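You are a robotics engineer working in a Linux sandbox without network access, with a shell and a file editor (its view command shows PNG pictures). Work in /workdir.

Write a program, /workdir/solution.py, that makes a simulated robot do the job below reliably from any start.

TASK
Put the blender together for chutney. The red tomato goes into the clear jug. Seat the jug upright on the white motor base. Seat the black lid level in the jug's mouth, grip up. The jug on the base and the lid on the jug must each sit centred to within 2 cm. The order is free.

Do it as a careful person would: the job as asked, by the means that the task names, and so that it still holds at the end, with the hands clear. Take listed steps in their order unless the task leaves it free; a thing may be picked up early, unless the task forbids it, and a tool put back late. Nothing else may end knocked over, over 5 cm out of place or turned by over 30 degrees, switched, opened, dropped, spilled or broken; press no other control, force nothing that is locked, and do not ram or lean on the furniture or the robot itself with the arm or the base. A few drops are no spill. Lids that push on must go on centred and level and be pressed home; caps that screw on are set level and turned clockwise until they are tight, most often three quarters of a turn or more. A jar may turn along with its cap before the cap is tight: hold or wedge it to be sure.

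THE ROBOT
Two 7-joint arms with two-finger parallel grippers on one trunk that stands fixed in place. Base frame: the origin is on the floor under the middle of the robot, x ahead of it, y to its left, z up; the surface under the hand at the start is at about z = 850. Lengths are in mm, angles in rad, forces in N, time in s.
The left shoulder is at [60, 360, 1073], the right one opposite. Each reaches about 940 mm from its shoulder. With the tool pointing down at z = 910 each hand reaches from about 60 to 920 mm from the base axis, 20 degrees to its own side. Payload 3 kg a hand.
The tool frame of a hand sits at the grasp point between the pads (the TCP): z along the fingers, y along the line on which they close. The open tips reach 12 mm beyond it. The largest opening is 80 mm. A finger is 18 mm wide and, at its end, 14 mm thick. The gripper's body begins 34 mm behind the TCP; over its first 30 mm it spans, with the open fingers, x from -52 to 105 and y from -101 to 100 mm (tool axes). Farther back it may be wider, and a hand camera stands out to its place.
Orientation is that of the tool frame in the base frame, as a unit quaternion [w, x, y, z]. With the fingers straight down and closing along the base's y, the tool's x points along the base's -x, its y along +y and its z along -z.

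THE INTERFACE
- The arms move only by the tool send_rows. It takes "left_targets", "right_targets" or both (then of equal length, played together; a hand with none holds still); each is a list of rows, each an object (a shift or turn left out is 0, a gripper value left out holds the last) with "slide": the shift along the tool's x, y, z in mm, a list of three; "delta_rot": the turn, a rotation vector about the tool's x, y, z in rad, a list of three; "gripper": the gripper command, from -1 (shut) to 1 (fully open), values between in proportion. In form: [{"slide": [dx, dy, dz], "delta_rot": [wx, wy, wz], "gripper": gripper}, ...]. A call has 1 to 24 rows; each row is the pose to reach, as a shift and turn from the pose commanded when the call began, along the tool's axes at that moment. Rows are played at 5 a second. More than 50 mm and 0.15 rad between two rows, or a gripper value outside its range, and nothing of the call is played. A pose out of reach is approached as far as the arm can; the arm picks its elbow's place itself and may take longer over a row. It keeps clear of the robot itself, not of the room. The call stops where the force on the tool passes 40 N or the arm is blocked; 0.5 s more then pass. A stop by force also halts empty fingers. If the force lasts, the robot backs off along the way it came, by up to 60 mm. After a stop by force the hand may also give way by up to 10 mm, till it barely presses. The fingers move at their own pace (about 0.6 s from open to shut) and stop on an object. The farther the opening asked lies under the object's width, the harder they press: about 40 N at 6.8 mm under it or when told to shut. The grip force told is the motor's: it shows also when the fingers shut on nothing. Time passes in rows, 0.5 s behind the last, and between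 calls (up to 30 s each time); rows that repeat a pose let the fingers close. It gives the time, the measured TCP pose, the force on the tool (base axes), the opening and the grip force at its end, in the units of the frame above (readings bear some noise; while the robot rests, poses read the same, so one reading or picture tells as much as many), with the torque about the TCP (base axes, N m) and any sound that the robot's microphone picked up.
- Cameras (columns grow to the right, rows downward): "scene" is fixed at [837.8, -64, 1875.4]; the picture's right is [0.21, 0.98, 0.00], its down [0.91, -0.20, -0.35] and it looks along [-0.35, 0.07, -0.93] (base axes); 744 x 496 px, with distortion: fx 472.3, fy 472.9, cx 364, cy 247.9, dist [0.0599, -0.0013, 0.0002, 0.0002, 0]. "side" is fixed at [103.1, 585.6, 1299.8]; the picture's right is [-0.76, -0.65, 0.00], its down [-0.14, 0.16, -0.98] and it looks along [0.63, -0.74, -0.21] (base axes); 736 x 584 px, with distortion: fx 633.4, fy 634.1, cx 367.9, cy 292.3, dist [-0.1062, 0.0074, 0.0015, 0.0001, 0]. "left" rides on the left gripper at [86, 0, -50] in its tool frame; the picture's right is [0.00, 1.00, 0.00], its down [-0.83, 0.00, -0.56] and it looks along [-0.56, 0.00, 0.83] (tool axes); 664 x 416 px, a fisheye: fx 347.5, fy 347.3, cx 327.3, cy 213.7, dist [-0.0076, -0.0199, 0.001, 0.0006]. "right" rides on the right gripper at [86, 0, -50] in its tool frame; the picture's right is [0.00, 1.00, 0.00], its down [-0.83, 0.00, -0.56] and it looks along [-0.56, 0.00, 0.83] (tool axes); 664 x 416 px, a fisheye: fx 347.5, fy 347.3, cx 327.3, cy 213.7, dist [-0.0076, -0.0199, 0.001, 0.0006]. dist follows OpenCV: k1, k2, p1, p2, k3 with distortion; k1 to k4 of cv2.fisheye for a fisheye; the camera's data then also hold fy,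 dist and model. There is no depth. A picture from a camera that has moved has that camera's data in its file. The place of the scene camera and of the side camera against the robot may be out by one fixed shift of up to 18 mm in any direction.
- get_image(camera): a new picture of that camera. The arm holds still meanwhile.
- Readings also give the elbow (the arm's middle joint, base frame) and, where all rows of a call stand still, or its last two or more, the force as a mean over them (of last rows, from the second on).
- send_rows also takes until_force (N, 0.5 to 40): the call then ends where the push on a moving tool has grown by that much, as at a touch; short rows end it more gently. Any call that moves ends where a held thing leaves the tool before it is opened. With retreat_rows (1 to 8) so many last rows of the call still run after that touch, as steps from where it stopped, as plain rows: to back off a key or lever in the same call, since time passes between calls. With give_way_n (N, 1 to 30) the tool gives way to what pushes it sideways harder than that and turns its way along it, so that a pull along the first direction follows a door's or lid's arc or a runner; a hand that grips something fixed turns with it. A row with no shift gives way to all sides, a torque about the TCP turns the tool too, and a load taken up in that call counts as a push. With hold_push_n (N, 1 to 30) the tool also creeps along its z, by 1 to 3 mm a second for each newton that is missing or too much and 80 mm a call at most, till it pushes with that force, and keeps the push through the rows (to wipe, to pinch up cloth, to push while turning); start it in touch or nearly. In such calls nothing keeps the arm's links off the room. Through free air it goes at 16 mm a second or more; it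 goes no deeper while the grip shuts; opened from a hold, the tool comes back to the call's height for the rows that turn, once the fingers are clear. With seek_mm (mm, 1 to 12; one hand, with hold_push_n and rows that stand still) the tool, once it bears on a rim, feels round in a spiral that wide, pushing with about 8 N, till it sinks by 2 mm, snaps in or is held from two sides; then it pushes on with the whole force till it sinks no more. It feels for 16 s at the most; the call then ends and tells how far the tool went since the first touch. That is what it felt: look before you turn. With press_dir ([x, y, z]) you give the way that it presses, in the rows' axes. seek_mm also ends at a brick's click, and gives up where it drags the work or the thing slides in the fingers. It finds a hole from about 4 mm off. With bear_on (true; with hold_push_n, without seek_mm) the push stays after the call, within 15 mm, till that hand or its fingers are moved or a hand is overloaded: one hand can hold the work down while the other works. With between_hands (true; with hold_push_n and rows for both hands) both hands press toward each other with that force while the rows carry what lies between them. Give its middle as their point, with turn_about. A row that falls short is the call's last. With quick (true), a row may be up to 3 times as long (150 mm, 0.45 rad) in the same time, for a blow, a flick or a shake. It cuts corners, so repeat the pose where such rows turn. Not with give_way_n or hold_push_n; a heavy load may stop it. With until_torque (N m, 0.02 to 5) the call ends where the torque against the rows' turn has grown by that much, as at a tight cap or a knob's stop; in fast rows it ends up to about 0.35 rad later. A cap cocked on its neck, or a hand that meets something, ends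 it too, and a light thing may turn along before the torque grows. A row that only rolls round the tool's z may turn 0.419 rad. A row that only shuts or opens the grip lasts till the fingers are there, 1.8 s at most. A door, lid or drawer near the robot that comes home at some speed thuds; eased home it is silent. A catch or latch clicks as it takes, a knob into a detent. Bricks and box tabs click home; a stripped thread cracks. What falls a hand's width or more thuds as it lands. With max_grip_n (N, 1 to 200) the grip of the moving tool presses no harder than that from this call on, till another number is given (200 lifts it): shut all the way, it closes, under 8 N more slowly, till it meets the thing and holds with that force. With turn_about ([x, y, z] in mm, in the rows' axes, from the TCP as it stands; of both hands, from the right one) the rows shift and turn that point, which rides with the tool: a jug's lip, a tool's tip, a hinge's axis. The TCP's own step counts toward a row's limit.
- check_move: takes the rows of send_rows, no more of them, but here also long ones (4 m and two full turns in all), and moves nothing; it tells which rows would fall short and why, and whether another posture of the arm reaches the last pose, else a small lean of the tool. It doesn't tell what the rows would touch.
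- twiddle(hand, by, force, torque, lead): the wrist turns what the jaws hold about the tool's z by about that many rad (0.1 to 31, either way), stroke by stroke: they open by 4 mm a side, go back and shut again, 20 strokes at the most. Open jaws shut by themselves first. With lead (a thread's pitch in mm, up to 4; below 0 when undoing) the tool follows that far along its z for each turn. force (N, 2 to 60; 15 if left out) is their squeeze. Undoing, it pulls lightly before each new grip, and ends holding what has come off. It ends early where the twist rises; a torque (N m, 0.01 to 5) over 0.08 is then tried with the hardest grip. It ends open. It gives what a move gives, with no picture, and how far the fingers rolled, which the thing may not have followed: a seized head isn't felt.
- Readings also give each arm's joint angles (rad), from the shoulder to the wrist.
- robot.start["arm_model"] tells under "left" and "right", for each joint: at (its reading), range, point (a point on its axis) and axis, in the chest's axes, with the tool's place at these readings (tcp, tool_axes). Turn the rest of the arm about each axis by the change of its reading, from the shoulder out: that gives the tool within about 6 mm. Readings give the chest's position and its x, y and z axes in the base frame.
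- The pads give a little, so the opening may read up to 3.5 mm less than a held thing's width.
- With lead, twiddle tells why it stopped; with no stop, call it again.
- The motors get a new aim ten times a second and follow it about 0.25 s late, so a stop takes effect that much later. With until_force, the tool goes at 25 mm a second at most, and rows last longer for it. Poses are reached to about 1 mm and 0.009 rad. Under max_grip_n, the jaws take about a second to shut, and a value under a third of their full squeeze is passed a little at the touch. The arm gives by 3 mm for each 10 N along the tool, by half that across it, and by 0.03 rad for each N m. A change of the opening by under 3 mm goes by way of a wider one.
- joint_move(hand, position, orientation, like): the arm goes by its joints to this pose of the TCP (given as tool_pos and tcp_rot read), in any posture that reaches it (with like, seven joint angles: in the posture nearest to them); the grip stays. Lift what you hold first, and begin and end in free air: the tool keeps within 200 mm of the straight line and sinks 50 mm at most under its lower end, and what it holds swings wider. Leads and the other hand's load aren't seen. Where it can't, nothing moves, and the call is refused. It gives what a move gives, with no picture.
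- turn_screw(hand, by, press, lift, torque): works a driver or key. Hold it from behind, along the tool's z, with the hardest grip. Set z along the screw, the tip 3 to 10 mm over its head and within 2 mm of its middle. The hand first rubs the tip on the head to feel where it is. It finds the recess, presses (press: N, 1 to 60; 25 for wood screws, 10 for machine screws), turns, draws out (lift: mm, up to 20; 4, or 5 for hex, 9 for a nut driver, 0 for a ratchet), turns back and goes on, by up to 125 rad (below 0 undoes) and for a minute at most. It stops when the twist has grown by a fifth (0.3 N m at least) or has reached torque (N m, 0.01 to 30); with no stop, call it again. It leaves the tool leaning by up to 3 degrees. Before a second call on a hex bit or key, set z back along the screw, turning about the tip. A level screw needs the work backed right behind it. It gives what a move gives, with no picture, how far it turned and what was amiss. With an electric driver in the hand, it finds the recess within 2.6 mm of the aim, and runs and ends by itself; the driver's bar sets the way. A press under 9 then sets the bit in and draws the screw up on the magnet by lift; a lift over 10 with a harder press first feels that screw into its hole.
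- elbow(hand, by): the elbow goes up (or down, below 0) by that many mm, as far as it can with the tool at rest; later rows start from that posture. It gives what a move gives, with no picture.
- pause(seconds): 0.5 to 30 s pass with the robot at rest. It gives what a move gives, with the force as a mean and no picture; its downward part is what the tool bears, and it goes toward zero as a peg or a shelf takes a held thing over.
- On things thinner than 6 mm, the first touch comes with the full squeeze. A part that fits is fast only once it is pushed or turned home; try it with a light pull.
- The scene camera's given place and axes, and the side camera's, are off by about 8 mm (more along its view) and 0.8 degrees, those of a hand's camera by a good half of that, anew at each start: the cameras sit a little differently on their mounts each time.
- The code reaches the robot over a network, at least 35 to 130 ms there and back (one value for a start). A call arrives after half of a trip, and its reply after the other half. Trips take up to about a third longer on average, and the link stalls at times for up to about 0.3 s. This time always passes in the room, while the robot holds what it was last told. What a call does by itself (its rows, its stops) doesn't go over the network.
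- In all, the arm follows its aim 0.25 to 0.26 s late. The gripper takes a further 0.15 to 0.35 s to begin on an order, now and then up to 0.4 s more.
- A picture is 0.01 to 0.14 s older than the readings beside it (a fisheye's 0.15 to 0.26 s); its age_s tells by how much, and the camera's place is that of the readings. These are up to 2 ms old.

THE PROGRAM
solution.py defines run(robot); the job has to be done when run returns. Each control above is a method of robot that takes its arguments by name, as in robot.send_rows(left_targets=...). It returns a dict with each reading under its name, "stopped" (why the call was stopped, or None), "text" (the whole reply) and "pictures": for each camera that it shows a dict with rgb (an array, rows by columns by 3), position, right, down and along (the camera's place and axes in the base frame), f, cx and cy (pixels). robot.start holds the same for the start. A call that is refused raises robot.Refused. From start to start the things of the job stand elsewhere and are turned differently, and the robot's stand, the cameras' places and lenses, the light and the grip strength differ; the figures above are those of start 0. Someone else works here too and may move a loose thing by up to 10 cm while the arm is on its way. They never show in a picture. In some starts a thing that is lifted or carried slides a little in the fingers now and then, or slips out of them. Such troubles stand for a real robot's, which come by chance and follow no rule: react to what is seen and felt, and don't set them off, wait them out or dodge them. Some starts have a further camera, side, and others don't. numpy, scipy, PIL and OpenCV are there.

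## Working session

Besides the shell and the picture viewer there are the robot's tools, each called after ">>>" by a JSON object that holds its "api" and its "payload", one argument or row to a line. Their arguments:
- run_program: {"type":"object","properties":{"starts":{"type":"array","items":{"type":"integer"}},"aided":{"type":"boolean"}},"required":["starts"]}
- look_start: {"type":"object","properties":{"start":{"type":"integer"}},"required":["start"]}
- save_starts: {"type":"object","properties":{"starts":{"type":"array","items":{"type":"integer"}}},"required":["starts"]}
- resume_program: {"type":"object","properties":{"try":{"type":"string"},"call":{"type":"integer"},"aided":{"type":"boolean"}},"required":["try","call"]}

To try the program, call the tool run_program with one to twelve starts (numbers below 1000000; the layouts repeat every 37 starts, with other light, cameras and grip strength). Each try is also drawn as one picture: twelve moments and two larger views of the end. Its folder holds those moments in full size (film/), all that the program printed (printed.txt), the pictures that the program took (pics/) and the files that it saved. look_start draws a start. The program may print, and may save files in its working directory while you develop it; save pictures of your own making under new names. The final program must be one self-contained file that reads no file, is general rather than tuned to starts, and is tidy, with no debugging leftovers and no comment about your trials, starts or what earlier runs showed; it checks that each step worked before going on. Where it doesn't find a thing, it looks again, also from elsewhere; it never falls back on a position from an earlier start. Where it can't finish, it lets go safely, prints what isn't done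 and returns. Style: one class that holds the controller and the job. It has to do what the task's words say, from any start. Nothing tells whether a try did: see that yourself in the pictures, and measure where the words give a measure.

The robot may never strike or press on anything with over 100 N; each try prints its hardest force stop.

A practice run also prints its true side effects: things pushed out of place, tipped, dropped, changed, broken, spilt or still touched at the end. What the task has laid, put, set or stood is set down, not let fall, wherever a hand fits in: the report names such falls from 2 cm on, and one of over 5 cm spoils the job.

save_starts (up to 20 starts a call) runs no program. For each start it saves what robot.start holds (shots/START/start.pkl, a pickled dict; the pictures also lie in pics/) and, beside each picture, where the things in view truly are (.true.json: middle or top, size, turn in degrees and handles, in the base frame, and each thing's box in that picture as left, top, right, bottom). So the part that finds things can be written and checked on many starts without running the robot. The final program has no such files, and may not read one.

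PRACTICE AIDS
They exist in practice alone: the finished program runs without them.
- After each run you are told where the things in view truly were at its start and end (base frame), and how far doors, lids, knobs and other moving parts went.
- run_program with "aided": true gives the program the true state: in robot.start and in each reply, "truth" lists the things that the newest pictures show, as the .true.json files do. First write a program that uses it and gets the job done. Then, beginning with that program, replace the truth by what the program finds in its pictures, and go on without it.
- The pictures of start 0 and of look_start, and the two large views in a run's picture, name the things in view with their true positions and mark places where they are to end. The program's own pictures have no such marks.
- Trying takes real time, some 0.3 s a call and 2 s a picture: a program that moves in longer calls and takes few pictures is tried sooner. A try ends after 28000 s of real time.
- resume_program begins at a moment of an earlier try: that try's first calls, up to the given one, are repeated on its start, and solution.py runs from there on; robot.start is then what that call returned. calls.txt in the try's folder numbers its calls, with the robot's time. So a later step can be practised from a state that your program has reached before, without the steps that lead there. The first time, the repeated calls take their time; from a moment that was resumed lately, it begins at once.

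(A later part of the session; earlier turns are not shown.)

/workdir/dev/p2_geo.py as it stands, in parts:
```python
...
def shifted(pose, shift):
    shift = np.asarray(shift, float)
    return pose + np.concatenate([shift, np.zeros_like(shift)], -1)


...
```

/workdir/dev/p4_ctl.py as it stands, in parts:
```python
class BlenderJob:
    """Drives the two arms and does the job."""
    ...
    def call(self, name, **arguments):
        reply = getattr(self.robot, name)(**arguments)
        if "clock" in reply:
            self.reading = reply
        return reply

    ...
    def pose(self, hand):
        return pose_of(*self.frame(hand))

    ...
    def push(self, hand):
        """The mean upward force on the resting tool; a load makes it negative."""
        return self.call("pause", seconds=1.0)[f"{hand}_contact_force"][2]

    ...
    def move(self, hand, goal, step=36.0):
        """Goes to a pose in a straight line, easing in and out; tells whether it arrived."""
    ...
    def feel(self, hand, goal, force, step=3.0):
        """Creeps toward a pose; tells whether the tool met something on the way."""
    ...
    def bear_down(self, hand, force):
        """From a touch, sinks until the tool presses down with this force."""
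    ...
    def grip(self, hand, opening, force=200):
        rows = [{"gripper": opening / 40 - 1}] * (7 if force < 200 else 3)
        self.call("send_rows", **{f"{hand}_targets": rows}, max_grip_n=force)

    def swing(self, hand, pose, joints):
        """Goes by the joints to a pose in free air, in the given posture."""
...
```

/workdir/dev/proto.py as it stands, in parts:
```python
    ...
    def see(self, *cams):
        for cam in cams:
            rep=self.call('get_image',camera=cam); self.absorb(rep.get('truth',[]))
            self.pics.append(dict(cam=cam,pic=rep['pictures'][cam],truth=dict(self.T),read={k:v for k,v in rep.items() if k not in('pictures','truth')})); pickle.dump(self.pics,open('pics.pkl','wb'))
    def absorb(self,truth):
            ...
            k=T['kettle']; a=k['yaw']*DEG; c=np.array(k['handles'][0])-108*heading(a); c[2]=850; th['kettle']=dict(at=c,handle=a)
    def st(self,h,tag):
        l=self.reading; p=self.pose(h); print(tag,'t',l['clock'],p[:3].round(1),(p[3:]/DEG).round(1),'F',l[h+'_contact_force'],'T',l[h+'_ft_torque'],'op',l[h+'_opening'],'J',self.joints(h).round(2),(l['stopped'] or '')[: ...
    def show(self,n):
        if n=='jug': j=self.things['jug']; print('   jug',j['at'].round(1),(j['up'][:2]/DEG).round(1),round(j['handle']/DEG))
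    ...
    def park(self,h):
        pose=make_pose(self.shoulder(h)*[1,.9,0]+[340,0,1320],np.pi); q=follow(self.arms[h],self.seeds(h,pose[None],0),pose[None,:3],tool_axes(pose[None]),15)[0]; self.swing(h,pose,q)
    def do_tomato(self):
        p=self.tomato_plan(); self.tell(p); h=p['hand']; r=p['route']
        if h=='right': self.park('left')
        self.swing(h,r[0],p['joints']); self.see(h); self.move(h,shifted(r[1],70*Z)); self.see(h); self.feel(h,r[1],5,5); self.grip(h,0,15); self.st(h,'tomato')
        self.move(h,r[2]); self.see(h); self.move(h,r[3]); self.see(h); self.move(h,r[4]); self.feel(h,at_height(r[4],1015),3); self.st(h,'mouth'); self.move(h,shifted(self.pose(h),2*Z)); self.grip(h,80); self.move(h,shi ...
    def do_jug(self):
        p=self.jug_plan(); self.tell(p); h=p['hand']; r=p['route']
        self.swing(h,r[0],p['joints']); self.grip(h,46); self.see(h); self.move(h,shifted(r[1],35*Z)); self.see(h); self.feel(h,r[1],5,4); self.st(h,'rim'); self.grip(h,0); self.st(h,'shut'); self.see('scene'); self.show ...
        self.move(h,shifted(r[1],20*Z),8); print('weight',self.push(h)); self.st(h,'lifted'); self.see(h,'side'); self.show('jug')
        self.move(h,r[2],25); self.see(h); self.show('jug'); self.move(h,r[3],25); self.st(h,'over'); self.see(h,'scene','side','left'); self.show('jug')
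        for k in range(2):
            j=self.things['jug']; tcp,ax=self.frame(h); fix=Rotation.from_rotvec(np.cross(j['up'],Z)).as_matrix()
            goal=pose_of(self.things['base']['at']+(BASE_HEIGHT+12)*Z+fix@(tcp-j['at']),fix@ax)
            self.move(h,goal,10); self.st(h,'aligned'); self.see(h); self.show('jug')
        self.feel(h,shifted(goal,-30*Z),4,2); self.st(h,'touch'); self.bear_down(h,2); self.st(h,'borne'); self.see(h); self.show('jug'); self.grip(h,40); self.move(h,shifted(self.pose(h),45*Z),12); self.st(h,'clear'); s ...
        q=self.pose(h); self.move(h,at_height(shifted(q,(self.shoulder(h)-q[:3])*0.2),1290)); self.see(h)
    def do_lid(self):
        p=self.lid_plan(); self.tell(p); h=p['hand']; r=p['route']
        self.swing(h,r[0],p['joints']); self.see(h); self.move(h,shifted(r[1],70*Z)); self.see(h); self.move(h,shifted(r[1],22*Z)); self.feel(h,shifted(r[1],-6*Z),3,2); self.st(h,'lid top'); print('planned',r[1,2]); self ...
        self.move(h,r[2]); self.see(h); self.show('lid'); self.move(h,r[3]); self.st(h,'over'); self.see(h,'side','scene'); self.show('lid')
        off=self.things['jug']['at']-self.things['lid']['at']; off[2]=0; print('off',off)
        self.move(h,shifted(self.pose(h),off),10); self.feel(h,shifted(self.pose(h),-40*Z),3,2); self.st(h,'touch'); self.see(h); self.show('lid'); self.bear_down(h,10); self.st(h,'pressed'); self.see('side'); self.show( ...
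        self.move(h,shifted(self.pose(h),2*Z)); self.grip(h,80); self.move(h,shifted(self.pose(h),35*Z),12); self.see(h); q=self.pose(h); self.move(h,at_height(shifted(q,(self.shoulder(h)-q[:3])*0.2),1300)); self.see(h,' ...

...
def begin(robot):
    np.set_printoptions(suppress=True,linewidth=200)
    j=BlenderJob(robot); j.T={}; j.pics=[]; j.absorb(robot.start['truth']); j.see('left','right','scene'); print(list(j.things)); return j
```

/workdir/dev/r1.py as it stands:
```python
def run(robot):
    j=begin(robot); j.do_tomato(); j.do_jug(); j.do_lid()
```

```bash
cd /workdir; cat dev/mont.py dev/cam.py dev/tr.py; P=runs/010_start15/pics; python3 dev/mont.py viz/m.png 3 1900 $P/029_right.png $P/031_right.png $P/038_right.png $P/042_right.png $P/044_right.png $P/051_right.png $P/064_right.png $P/069_right.png $P/072_right.png $P/083_right.png $P/085_right.png $P/112_right.png
```

```text
import sys,cv2,numpy as np
out=sys.argv[1]; cols=int(sys.argv[2]); w=int(sys.argv[3])
ims=[cv2.imread(f) for f in sys.argv[4:]]
h=int(w*ims[0].shape[0]/ims[0].shape[1])
r=[]
for f,im in zip(sys.argv[4:],ims):
    im=cv2.resize(im,(w,h),interpolation=cv2.INTER_AREA if im.shape[1]>w else cv2.INTER_CUBIC); cv2.putText(im,f.split('/')[-1][:-4],(4,16),0,0.5,(0,255,255),1); r.append(im)
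while len(r)%cols: r.append(r[0]*0)
cv2.imwrite(out,np.vstack([np.hstack(r[k:k+cols]) for k in range(0,len(r),cols)]))
import numpy as np, cv2
def project(p,X):
    X=np.asarray(X,float); d=X-p['position']
    x=d@p['right']; y=d@p['down']; z=d@p['along']; k=p['dist']
    if p['model']=='fisheye':
        r=np.hypot(x,y)+1e-9; th=np.arctan2(r,z); t2=th*th
        s=th*(1+t2*(k[0]+t2*(k[1]+t2*(k[2]+t2*k[3]))))/r
        u,v=x*s,y*s; u=np.where(th<1.35,u,99)
    else:
        z=np.where(z>1,z,1e-3); a,b=x/z,y/z; r2=np.minimum(a*a+b*b,4); g=1+r2*(k[0]+r2*(k[1]+r2*k[4]))
        u=a*g+2*k[2]*a*b+k[3]*(r2+2*a*a); v=b*g+k[2]*(r2+2*b*b)+2*k[3]*a*b
    return np.stack([p['cx']+p['f']*u,p['cy']+p['fy']*v],-1)
def rect(p,o,ex,ey,xr,yr,res,grid=10):
    xs=np.arange(xr[0],xr[1],res); ys=np.arange(yr[1],yr[0],-res)
    X=np.array(o,float)+xs[None,:,None]*np.array(ex,float)+ys[:,None,None]*np.array(ey,float)
    uv=project(p,X).astype(np.float32)
    im=cv2.remap(p['rgb'],uv[...,0],uv[...,1],cv2.INTER_CUBIC)
    if grid:
        ov=im.copy()
        for g in range(int(np.ceil(xr[0]/grid))*grid,int(xr[1]),grid):
            c=int(round((g-xr[0])/res)); cv2.line(ov,(c,0),(c,9999),(255,255,0) if g%(5*grid) else (255,0,0),1)
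            if g%(2*grid)==0: cv2.putText(im,str(g),(c-8,12),0,0.4,(255,0,255),1); cv2.putText(ov,str(g),(c-8,12),0,0.4,(255,0,255),1)
        for g in range(int(np.ceil(yr[0]/grid))*grid,int(yr[1]),grid):
            c=int(round((yr[1]-g)/res)); cv2.line(ov,(0,c),(9999,c),(255,255,0) if g%(5*grid) else (255,0,0),1)
            if g%(2*grid)==0: cv2.putText(im,str(g),(0,c+4),0,0.4,(255,0,255),1); cv2.putText(ov,str(g),(0,c+4),0,0.4,(255,0,255),1)
        im=cv2.addWeighted(im,0.75,ov,0.25,0)
    return im
def gam(im,g=0.6): return (255*(im/255.)**g).astype(np.uint8)
def ray(p,uv):
    uv=np.asarray(uv,float).reshape(-1,1,2); K=np.array([[p['f'],0,p['cx']],[0,p['fy'],p['cy']],[0,0,1]])
    if p['model']=='fisheye':
        a=(uv[:,0,0]-p['cx'])/p['f']; b=(uv[:,0,1]-p['cy'])/p['fy']; rd=np.hypot(a,b)+1e-9; th=rd.copy(); k=p['dist']
        for _ in range(10):
            t2=th*th; th=rd/(1+t2*(k[0]+t2*(k[1]+t2*(k[2]+t2*k[3]))))
        d=np.stack([a/rd*np.sin(th),b/rd*np.sin(th),np.cos(th)],-1)
    else:
        n=cv2.undistortPoints(uv,K,np.array(p['dist']))[:,0]; d=np.c_[n,np.ones(len(n))]; d/=np.linalg.norm(d,axis=1)[:,None]
    return d@np.array([p['right'],p['down'],p['along']])
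def onz(p,uv,z):
    d=ray(p,uv); return p['position']+d*((z-p['position'][2])/d[:,2])[:,None]
import json,pickle,numpy as np,glob
def truth(i):
    T={}
    for f in glob.glob(f'/workdir/shots/{i}/pics/*.true.json'):
        for t in json.load(open(f))['things']:
            n=t['name']+('_top' if 'top' in t else '')
            T[n]=t
    return T
if __name__=='__main__':
  for i in range(40):
    T=truth(i); s=pickle.load(open(f'shots/{i}/start.pkl','rb'))
    j=T['blender jug']; r=T["blender jug's rim_top"]['top']; h=j['handles'][0]
    ha=np.degrees(np.arctan2(h[1]-r[1],h[0]-r[0]))
    b=T["blender's base_top"]; d=T.get('blender speed dial',{}).get('centre',[0,0,0])
    f=lambda v:' '.join('%5d'%x for x in v)
    print('%2d'%i,'tom',f(T['tomato']['centre']),'%d'%T['tomato']['top_z'],'|jug',f(r),'%4d'%ha,'%d'%np.hypot(h[1]-r[1],h[0]-r[0]),f(j['size']),'|lid',f(T['blender lid']['centre']),f(T['blender lid']['size']),'|base',f(b['top']),'%4d'%np.degrees(np.arctan2(d[1]-b['top'][1],d[0]-b['top'][0])),len(s['pictures']))
```

View /workdir/viz/m.png

```text
read_image /workdir/viz/m.png failed: ret.returncode=1, ret.stderr=b'convert: the picture is 5700x4760 pixels; each side may be at most 4096\n'
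```

```bash
cd /workdir; P=runs/010_start15/pics; python3 dev/mont.py viz/m.png 3 600 $P/029_right.png $P/031_right.png $P/038_right.png $P/042_right.png $P/044_right.png $P/051_right.png $P/064_right.png $P/069_right.png $P/072_right.png $P/083_right.png $P/085_right.png $P/112_right.png
```

```text
(no output)
```

View /workdir/viz/m.png

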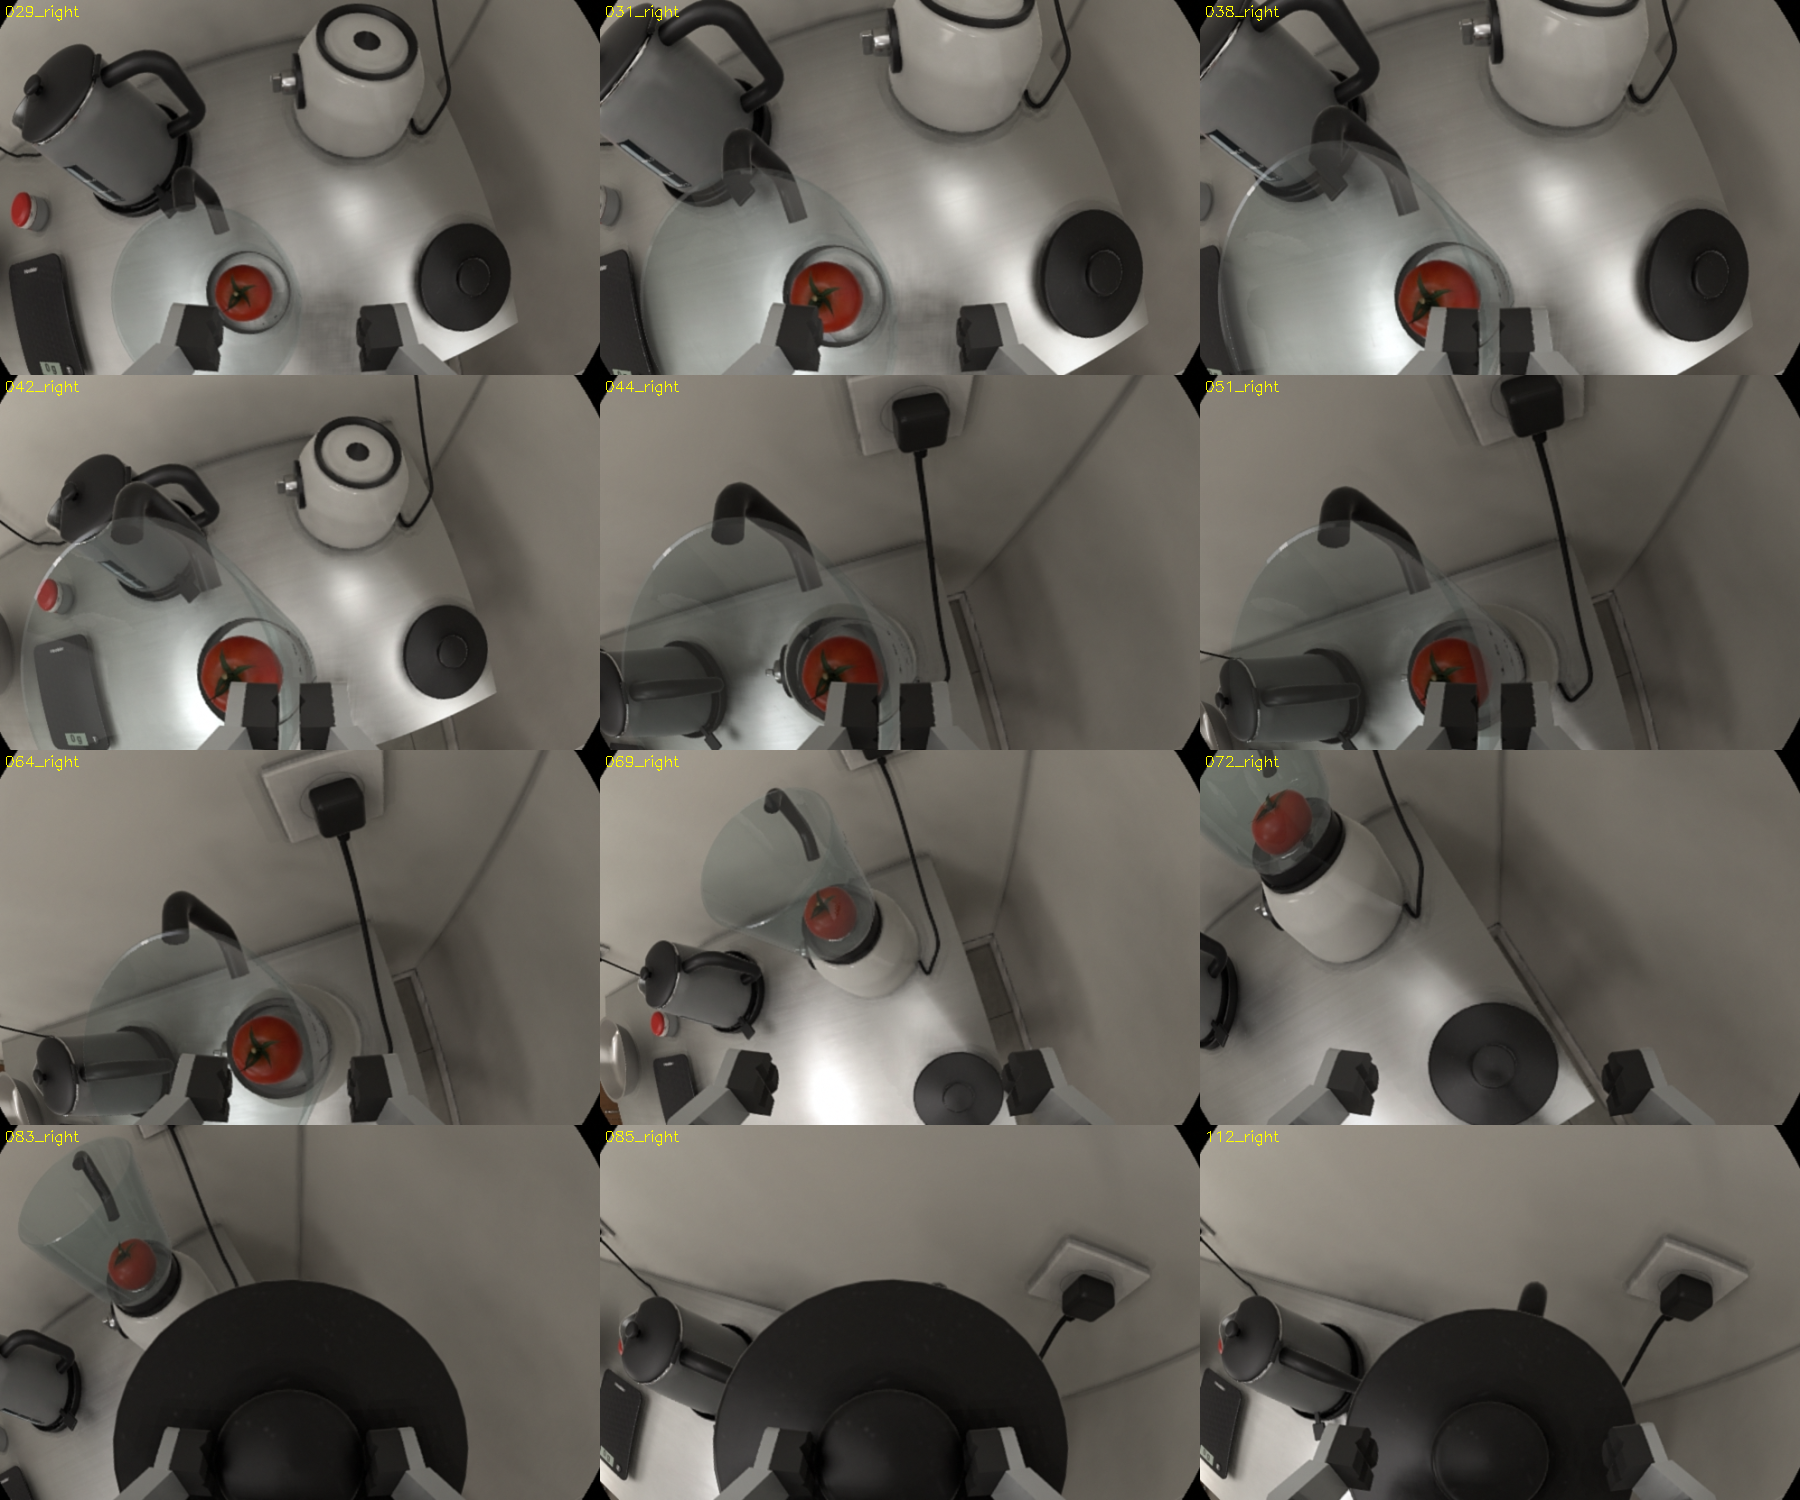

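```bash
cd /workdir; cut -c1-130 runs/010_start15/calls.txt | sed -n 28,100p
```

```text
28 47.5 s get_image
29 49.7 s send_rows
30 51.2 s pause
31 51.3 s get_image
32 51.4 s get_image
33 54.4 s send_rows
34 54.4 s get_image
35 59.2 s send_rows
36 59.2 s get_image
37 59.3 s get_image
38 59.4 s get_image
39 59.5 s get_image
40 62.1 s send_rows
41 62.1 s get_image
42 64.1 s send_rows
43 64.2 s get_image
44 66.6 s send_rows
45 68.2 s pause
46 69.3 s send_rows
47 70.9 s pause
48 72.1 s send_rows
49 73.6 s pause
50 73.7 s get_image
51 77.3 s send_rows
52 79.7 s send_rows
53 79.8 s get_image
54 79.9 s get_image
55 80.0 s get_image
56 81.7 s send_rows
57 84.3 s send_rows
58 84.4 s get_image
59 86.6 s joint_move
60 86.7 s get_image
61 89.3 s send_rows
62 89.4 s get_image
63 91.4 s send_rows
64 94.6 s send_rows
65 96.4 s send_rows
66 96.5 s get_image
67 98.5 s send_rows
68 102.3 s send_rows
69 102.4 s get_image
70 105.8 s send_rows
71 105.8 s get_image
72 105.9 s get_image
73 106.0 s get_image
74 107.8 s send_rows
75 111.7 s send_rows
76 111.8 s get_image
77 113.4 s pause
78 114.5 s send_rows
79 116.1 s pause
80 117.3 s send_rows
81 118.8 s pause
82 120.0 s send_rows
83 121.6 s pause
84 122.7 s send_rows
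85 124.5 s pause
86 125.6 s send_rows
87 127.2 s pause
88 128.4 s send_rows
89 129.9 s pause
90 130.0 s get_image
91 131.8 s send_rows
92 134.2 s send_rows
93 136.3 s send_rows
94 136.4 s get_image
95 139.2 s send_rows
96 139.2 s get_image
97 139.3 s get_image
98 139.4 s get_image
```

```bash
cd /workdir; cat > dev/r2.py <<'EOF'
def run(robot):
    np.set_printoptions(suppress=True,linewidth=200)
    j=BlenderJob(robot); j.T={}; j.pics=[]; h='right'
    p0=j.pose(h)
    def tr():
        rep=j.call('get_image',camera='side'); T={t['name']+('_top' if 'top' in t else ''):t for t in rep['truth']}
        print('    lid',T['blender lid']['centre'],T['blender lid']['tilt'],'rim',T["blender jug's rim_top"]['top'],'F',rep['right_contact_force'])
    for off in ([0,2.5,0],[0,4,0],[0,6,0],[0,-4,0],[4,0,0],[-4,0,0],[-7,0,0]):
        g=shifted(p0,np.array(off,float)-10*Z); j.move(h,g,10); j.feel(h,shifted(g,-25*Z),3,1.5); print(off,(j.pose(h)-p0)[:3].round(1),j.push(h)); tr()
        j.move(h,shifted(j.pose(h),18*Z),8)
EOF
cat dev/p1_head.py dev/p2_geo.py dev/p4_ctl.py dev/proto.py dev/r2.py > solution.py
```

```text
(no output)
```

>>> {"api": "resume_program", "payload": {
  "try": "runs/010_start15",
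  "call": 74,
  "aided": true
}}

```text
start 15: the program crashed; ended at 115 s after 4 calls; force stops 0; side effects: blender lid is still touched; picture: runs/011_start15/film.png
truly, at the start (base frame, mm): tomato middle [782.0, 219.0, 876.0]; blender jug top [723.0, 11.0, 872.0], turned 0.0 degrees; blender jug middle [748.0, 11.0, 953.0], turned 0.0 degrees; blender's base top [938.0, -194.0, 1000.0], turned -98.0 degrees; blender lid middle [655.0, -269.0, 869.0], turned -102.0 degrees; blender jug's rim top [723.0, 11.0, 1055.0], turned 90.0 degrees
truly, at the end (base frame, mm): tomato middle [939.0, -194.0, 1048.0]; blender jug top [938.0, -194.0, 1022.0], turned -1.0 degrees; blender jug middle [963.0, -195.0, 1103.0], turned -1.0 degrees; blender lid middle [938.0, -191.0, 1213.0], turned -56.0 degrees; blender jug's rim top [938.0, -194.0, 1205.0], turned 89.0 degrees; blender plug middle [1088.0, -320.0, 1160.0], turned -90.0 degrees; blender cord middle [965.0, -307.0, 982.0]; blender middle [938.0, -194.0, 925.0], turned 172.0 degrees; blender speed dial middle [951.0, -102.0, 935.0], turned to 0.0 degrees (shut 0.0, open 120.0); kettle lid middle [951.0, 135.0, 1065.0], turned to -0.0 degrees (shut 0.0, open 82.0); kettle middle [950.0, 107.0, 964.0], turned -90.0 degrees
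truly, parts that move: kettle lid turns from 0 (shut) to 82 (open) degrees: -0 at the start, -0 to -0 on the way, -0 at the end; kettle switch turns from 0 (shut) to 14 (open) degrees: 0 at the start, 0 to 0 on the way, 0 at the end; timer dial turns from 0 (shut) to 355 (open) degrees: 0 at the start, 0 to 0 on the way, 0 at the end; kitchen scale tare button slides from 0 (shut) to 2 (open) mm: -0 at the start, -0 to -0 on the way, -0 at the end; blender speed dial turns from 0 (shut) to 120 (open) degrees: 0 at the start, 0 to 0 on the way, 0 at the end; blender drive turns from 0 (shut) to 180 (open) degrees: -0 at the start, -0 to -0 on the way, -0 at the end
[0, 2.5, 0] [ -0.4   2.1 -28.2] 0.7
Traceback (most recent call last):
  File "solution.py", line 475, in run
    g=shifted(p0,np.array(off,float)-10*Z); j.move(h,g,10); j.feel(h,shifted(g,-25*Z),3,1.5); print(off,(j.pose(h)-p0)[:3].round(1),j.push(h)); tr()
                                                                                                                                                ~~^^
  File "solution.py", line 473, in tr
    print('    lid',T['blender lid']['centre'],T['blender lid']['tilt'],'rim',T["blender jug's rim_top"]['top'],'F',rep['right_contact_force'])
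                                                                                                                    ~~~^^^^^^^^^^^^^^^^^^^^^^^
KeyError: 'right_contact_force'
```

```bash
cd /workdir; python3 -c "
import pickle
P=pickle.load(open('runs/010_start15/pics.pkl','rb'))
for k in (0,2,5): print(P[k]['cam'],{a:(b if a!='text' else '') for a,b in P[k]['read'].items()})
print({a:b for a,b in P[0]['pic'].items() if a!='rgb'})
"; sed -i "s/,'F',rep\['right_contact_force'\])/)/" dev/r2.py; cat dev/p1_head.py dev/p2_geo.py dev/p4_ctl.py dev/proto.py dev/r2.py > solution.py
```

```text
left {'stopped': None, 'text': '', 'taken': ''}
scene {'stopped': None, 'text': '', 'taken': ''}
left {'stopped': None, 'text': '', 'taken': ''}
{'position': array([ 381.8,  133. , 1413.5]), 'right': array([-1.2e-03,  1.0e+00,  9.0e-04]), 'down': array([8.265e-01, 4.000e-04, 5.629e-01]), 'along': array([ 0.5629,  0.0014, -0.8265]), 'f': 347.5, 'cx': 327.3, 'cy': 213.7, 'fy': 347.3, 'dist': array([-0.0076, -0.0199,  0.001 ,  0.0006]), 'model': 'fisheye', 'age_s': 0.205}
```

>>> {"api": "resume_program", "payload": {
  "try": "runs/010_start15",
  "call": 74,
  "aided": true
}}

```text
start 15: the program crashed; ended at 115 s after 4 calls; force stops 0; side effects: blender lid is still touched; picture: runs/012_start15/film.png
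truly, at the start (base frame, mm): tomato middle [782.0, 219.0, 876.0]; blender jug top [723.0, 11.0, 872.0], turned 0.0 degrees; blender jug middle [748.0, 11.0, 953.0], turned 0.0 degrees; blender's base top [938.0, -194.0, 1000.0], turned -98.0 degrees; blender lid middle [655.0, -269.0, 869.0], turned -102.0 degrees; blender jug's rim top [723.0, 11.0, 1055.0], turned 90.0 degrees
truly, at the end (base frame, mm): tomato middle [939.0, -194.0, 1048.0]; blender jug top [938.0, -194.0, 1022.0], turned -1.0 degrees; blender jug middle [963.0, -195.0, 1103.0], turned -1.0 degrees; blender's base top [938.0, -194.0, 1000.0], turned -98.0 degrees; blender lid middle [937.0, -191.0, 1213.0], turned -56.0 degrees; blender jug's rim top [938.0, -194.0, 1205.0], turned 89.0 degrees; blender plug middle [1088.0, -320.0, 1160.0], turned -90.0 degrees; blender cord middle [965.0, -307.0, 982.0]; blender middle [938.0, -194.0, 925.0], turned 172.0 degrees; blender speed dial middle [951.0, -102.0, 935.0], turned to 0.0 degrees (shut 0.0, open 120.0); kettle lid middle [951.0, 135.0, 1065.0], turned to -0.0 degrees (shut 0.0, open 82.0); kettle middle [950.0, 107.0, 964.0], turned -90.0 degrees
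truly, parts that move: blender speed dial turns from 0 (shut) to 120 (open) degrees: 0 at the start, 0 to 0 on the way, 0 at the end; kettle lid turns from 0 (shut) to 82 (open) degrees: -0 at the start, -0 to -0 on the way, -0 at the end
[0, 2.5, 0] [ -0.5   2.1 -28.2] 0.4
Traceback (most recent call last):
  File "solution.py", line 475, in run
    g=shifted(p0,np.array(off,float)-10*Z); j.move(h,g,10); j.feel(h,shifted(g,-25*Z),3,1.5); print(off,(j.pose(h)-p0)[:3].round(1),j.push(h)); tr()
                                                                                                                                                ~~^^
  File "solution.py", line 473, in tr
    print('    lid',T['blender lid']['centre'],T['blender lid']['tilt'],'rim',T["blender jug's rim_top"]['top'])
                                                                              ~^^^^^^^^^^^^^^^^^^^^^^^^^
KeyError: "blender jug's rim_top"
```

```bash
cd /workdir; cat > dev/r2.py <<'EOF'
def run(robot):
    np.set_printoptions(suppress=True,linewidth=200)
    j=BlenderJob(robot); j.T={}; j.pics=[]; h='right'
    p0=j.pose(h)
    def tr():
        rep=j.call('get_image',camera='side'); T={t['name']+('_top' if 'top' in t else ''):t for t in rep['truth']}
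        print('    lid',T['blender lid']['centre'],T['blender lid']['tilt'],'jug',T.get("blender jug",{}).get('centre'),T.get("blender jug",{}).get('tilt'))
    for off in ([0,4,0],[0,6,0],[0,-4,0],[4,0,0],[-4,0,0],[-7,0,0]):
        g=shifted(p0,np.array(off,float)-10*Z); j.move(h,g,10); j.feel(h,shifted(g,-25*Z),3,1.5); print(off,(j.pose(h)-p0)[:3].round(1),j.push(h),j.reading['right_contact_force'],j.reading['right_ft_torque']); tr()
        j.move(h,shifted(j.pose(h),18*Z),8)
EOF
cat dev/p1_head.py dev/p2_geo.py dev/p4_ctl.py dev/proto.py dev/r2.py > solution.py
```

```text
(no output)
```

>>> {"api": "resume_program", "payload": {
  "try": "runs/010_start15",
  "call": 74,
  "aided": true
}}

```text
start 15: the program ran to its end; ended at 161 s after 30 calls; force stops 0; side effects: blender lid is still touched; picture: runs/013_start15/film.png
truly, at the start (base frame, mm): tomato middle [782.0, 219.0, 876.0]; blender jug top [723.0, 11.0, 872.0], turned 0.0 degrees; blender jug middle [748.0, 11.0, 953.0], turned 0.0 degrees; blender's base top [938.0, -194.0, 1000.0], turned -98.0 degrees; blender lid middle [655.0, -269.0, 869.0], turned -102.0 degrees; blender jug's rim top [723.0, 11.0, 1055.0], turned 90.0 degrees
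truly, at the end (base frame, mm): tomato middle [939.0, -193.0, 1048.0]; blender jug top [938.0, -194.0, 1022.0], turned -2.0 degrees; blender jug middle [963.0, -194.0, 1103.0], turned -2.0 degrees; blender's base top [938.0, -194.0, 1000.0], turned -98.0 degrees; blender lid middle [932.0, -194.0, 1242.0], turned -58.0 degrees; blender plug middle [1088.0, -320.0, 1160.0], turned -90.0 degrees; blender cord middle [965.0, -307.0, 982.0]; blender speed dial middle [951.0, -102.0, 935.0], turned to 0.0 degrees (shut 0.0, open 120.0); blender middle [938.0, -194.0, 925.0], turned 172.0 degrees; kettle lid middle [951.0, 135.0, 1065.0], turned to -0.0 degrees (shut 0.0, open 82.0)
truly, parts that move: blender speed dial turns from 0 (shut) to 120 (open) degrees: 0 at the start, 0 to 0 on the way, 0 at the end; kettle lid turns from 0 (shut) to 82 (open) degrees: -0 at the start, -0 to -0 on the way, -0 at the end; kettle switch turns from 0 (shut) to 14 (open) degrees: 0 at the start, 0 to 0 on the way, 0 at the end
[0, 4, 0] [ -0.7   2.9 -27.8] 0.6 [-0.2, -1.6, 0.6] [-0.11, 0.06, 0.0]
    lid [938.0, -189.0, 1213.0] 0 jug [963.0, -194.0, 1103.0] 0
[0, 6, 0] [ -0.9   4.5 -27.2] 0.4 [0.2, -2.2, 0.4] [-0.14, -0.03, 0.0]
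    lid [937.0, -188.0, 1214.0] 0 jug [962.0, -193.0, 1103.0] 1
[0, -4, 0] [ -0.4  -3.5 -28.2] -0.2 [0.1, 0.8, -0.2] [-0.01, -0.03, 0.04]
    lid [938.0, -197.0, 1212.0] 0 jug [963.0, -194.0, 1103.0] 0
[4, 0, 0] [  3.3   0.  -27.9] -0.6 [-2.0, -0.7, -0.6] [-0.03, 0.06, 0.0]
    lid [942.0, -193.0, 1213.0] 0 jug [963.0, -194.0, 1103.0] 0
[-4, 0, 0] [ -3.8  -0.4 -28. ] 0.5 [-0.5, 0.6, 0.5] [-0.04, -0.05, -0.03]
    lid [935.0, -194.0, 1213.0] 0 jug [963.0, -194.0, 1103.0] 0
[-7, 0, 0] [ -7.8   0.  -16.4] 0.0 [-0.3, -1.0, 0.0] [-0.03, 0.08, 0.05]
    lid [931.0, -193.0, 1224.0] 1 jug [963.0, -194.0, 1103.0] 0
```

```bash
cd /workdir; cat > dev/r2.py <<'EOF'
def run(robot):
    np.set_printoptions(suppress=True,linewidth=200)
    j=BlenderJob(robot); j.T={}; j.pics=[]; h='right'
    p0=j.pose(h)
    def tr():
        rep=j.call('get_image',camera='right'); T={t['name']+('_top' if 'top' in t else ''):t for t in rep['truth']}
        print('    foot',T['blender jug_top']['top'],'rim',T.get("blender jug's rim_top",{}).get('top'),T.get("blender jug",{}).get('tilt'))
    for off in ([0,7,0],[-8,0,0],[0,-14,0]):
        g=shifted(p0,np.array(off,float)); j.move(h,g,10); tr(); j.feel(h,shifted(g,-25*Z),4,2);j.bear_down(h,2); print(off,(j.pose(h)-p0)[:3].round(1),j.reading['right_contact_force'],j.reading['right_ft_torque']); tr()
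        if off[1]>-10: j.move(h,shifted(j.pose(h),12*Z),8)
    j.grip(h,40); tr(); j.move(h,shifted(j.pose(h),45*Z),12); tr()
EOF
cat dev/p1_head.py dev/p2_geo.py dev/p4_ctl.py dev/proto.py dev/r2.py > solution.py
```

```text
(no output)
```

>>> {"api": "resume_program", "payload": {
  "try": "runs/010_start15",
  "call": 42,
  "aided": true
}}

```text
start 15: the program ran to its end; ended at 125 s after 47 calls; force stops 0; side effects: none; picture: runs/014_start15/film.png
truly, at the start (base frame, mm): tomato middle [782.0, 219.0, 876.0]; blender jug top [723.0, 11.0, 872.0], turned 0.0 degrees; blender jug middle [748.0, 11.0, 953.0], turned 0.0 degrees; blender's base top [938.0, -194.0, 1000.0], turned -98.0 degrees; blender lid middle [655.0, -269.0, 869.0], turned -102.0 degrees; blender jug's rim top [723.0, 11.0, 1055.0], turned 90.0 degrees
truly, at the end (base frame, mm): tomato middle [939.0, -204.0, 1054.0]; blender jug top [938.0, -209.0, 1028.0], turned 1.0 degrees; blender jug middle [963.0, -197.0, 1108.0], turned 1.0 degrees; blender's base top [938.0, -194.0, 1000.0], turned -98.0 degrees; blender lid middle [655.0, -269.0, 869.0], turned -102.0 degrees; blender jug's rim top [938.0, -183.0, 1209.0], turned 91.0 degrees; blender plug middle [1088.0, -320.0, 1160.0], turned -90.0 degrees; blender drive middle [938.0, -194.0, 996.0], turned to 0.0 degrees (shut 0.0, open 180.0); blender cord middle [965.0, -307.0, 982.0]; blender middle [938.0, -194.0, 925.0], turned 172.0 degrees; blender speed dial middle [951.0, -102.0, 935.0], turned to 0.0 degrees (shut 0.0, open 120.0); kettle lid middle [951.0, 135.0, 1065.0], turned to -0.0 degrees (shut 0.0, open 82.0)
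truly, parts that move: kettle lid turns from 0 (shut) to 82 (open) degrees: -0 at the start, -0 to -0 on the way, -0 at the end; kettle switch turns from 0 (shut) to 14 (open) degrees: 0 at the start, 0 to 0 on the way, 0 at the end; timer dial turns from 0 (shut) to 355 (open) degrees: 0 at the start, 0 to 0 on the way, 0 at the end; kitchen scale tare button slides from 0 (shut) to 2 (open) mm: -0 at the start, -0 to -0 on the way, -0 at the end; blender speed dial turns from 0 (shut) to 120 (open) degrees: 0 at the start, 0 to 0 on the way, 0 at the end; blender drive turns from 0 (shut) to 180 (open) degrees: -0 at the start, -0 to -0 on the way, 0 at the end
    foot [936.0, -188.0, 1034.0] rim [938.0, -187.0, 1217.0] 1
[0, 7, 0] [-1.4  4.7 -9.8] [0.2, -5.9, 2.3] [-0.51, 0.13, 0.02]
    foot [938.0, -193.0, 1023.0] rim [938.0, -189.0, 1206.0] 1
    foot [929.0, -198.0, 1031.0] rim [931.0, -193.0, 1214.0] 2
[-8, 0, 0] [-8.8 -1.2 -2.3] [0.0, -2.1, 1.0] [-0.43, 0.31, 0.0]
    foot [929.0, -199.0, 1030.0] rim [930.0, -195.0, 1213.0] 1
    foot [938.0, -212.0, 1032.0] rim [939.0, -208.0, 1215.0] 1
[0, -14, 0] [ -1.1 -14.9  -3.2] [2.1, -1.9, 1.1] [-0.42, 0.16, -0.03]
    foot [938.0, -211.0, 1030.0] rim [938.0, -209.0, 1213.0] 1
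    foot [938.0, -209.0, 1029.0] rim [938.0, -194.0, 1211.0] 5
    foot [938.0, -209.0, 1028.0] rim [938.0, -183.0, 1209.0] 8
```

```bash
cd /workdir; python3 - <<'EOF'
s=open('dev/proto.py').read()
s=s.replace("read={k:v for k,v in rep.items() if k not in('pictures','truth')})); pickle.dump(self.pics,open('pics.pkl','wb'))","fresh=[t['name']+('_top' if 'top' in t else '') for t in rep.get('truth',[])],tag=self.tag,read={k:v for k,v in self.reading.items() if k not in('pictures','truth','text','arm_model')}))")
s=s.replace("    def st(self,h,tag):\n","    def st(self,h,tag):\n        self.tag=tag\n")
s=s.replace("j.pics=[];","j.pics=[]; j.tag='start';")
# follow moved things
s=s.replace("self.swing(h,r[0],p['joints']); self.see(h); self.move(h,shifted(r[1],70*Z)); self.see(h); self.feel(h,r[1],5,5); self.grip(h,0,15)",
"a=self.things['tomato']['at'].copy(); b=self.things['jug']['at'].copy(); self.swing(h,r[0],p['joints']); self.see(h); self.move(h,shifted(r[1],70*Z)); self.see(h); d=self.things['tomato']['at']-a\n        if np.abs(d).max()>4 or np.abs(self.things['jug']['at']-b).max()>4: print('MOVED',d,self.things['jug']['at']-b); self.move(h,r[0]); return self.do_tomato()\n        self.feel(h,r[1],5,5); self.grip(h,0,15)")
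s=s.replace("self.swing(h,r[0],p['joints']); self.grip(h,46); self.see(h); self.move(h,shifted(r[1],35*Z)); self.see(h); ",
"a=self.things['jug']['at'].copy(); self.swing(h,r[0],p['joints']); self.grip(h,46); self.see(h); self.move(h,shifted(r[1],35*Z)); self.see(h); d=self.things['jug']['at']-a\n        if np.abs(d).max()>4: print('MOVED jug',d); self.move(h,r[0]); return self.do_jug()\n        ")
s=s.replace("self.swing(h,r[0],p['joints']); self.see(h); self.move(h,shifted(r[1],70*Z)); self.see(h); self.move(h,shifted(r[1],22*Z));",
"a=self.things['lid']['at'].copy(); self.swing(h,r[0],p['joints']); self.see(h); self.move(h,shifted(r[1],70*Z)); self.see(h); d=self.things['lid']['at']-a\n        if np.abs(d).max()>4: print('MOVED lid',d); self.move(h,r[0]); return self.do_lid()\n        self.move(h,shifted(r[1],22*Z));")
s=s.replace("self.see(h,'scene','side','left')","self.see(h,'scene')").replace("self.see(h,'side','scene')","self.see(h,'scene')").replace("self.see(h,'side')","self.see(h)").replace("self.see('side');","self.see(h);")
s=s.replace("self.see(h); self.park(h)\n","self.see(h); self.park(h); self.see(h)\n")
open('dev/proto.py','w').write(s)
open('dev/r1.py','w').write('''def run(robot):
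    import sys,traceback
    out=sys.stdout; sys.stdout=open('log.txt','w'); j=None
    try:
        j=begin(robot); j.do_tomato(); j.do_jug(); j.do_lid()
    except Exception: out.write(traceback.format_exc()[-300:])
    finally:
        sys.stdout.close(); sys.stdout=out; pickle.dump(j.pics,open('pics.pkl','wb'))
''')
EOF
grep -n "side" dev/proto.py | grep see; cat dev/p1_head.py dev/p2_geo.py dev/p4_ctl.py dev/proto.py dev/r1.py > solution.py; python3 -m py_compile solution.py
```

```text
(no output)
```

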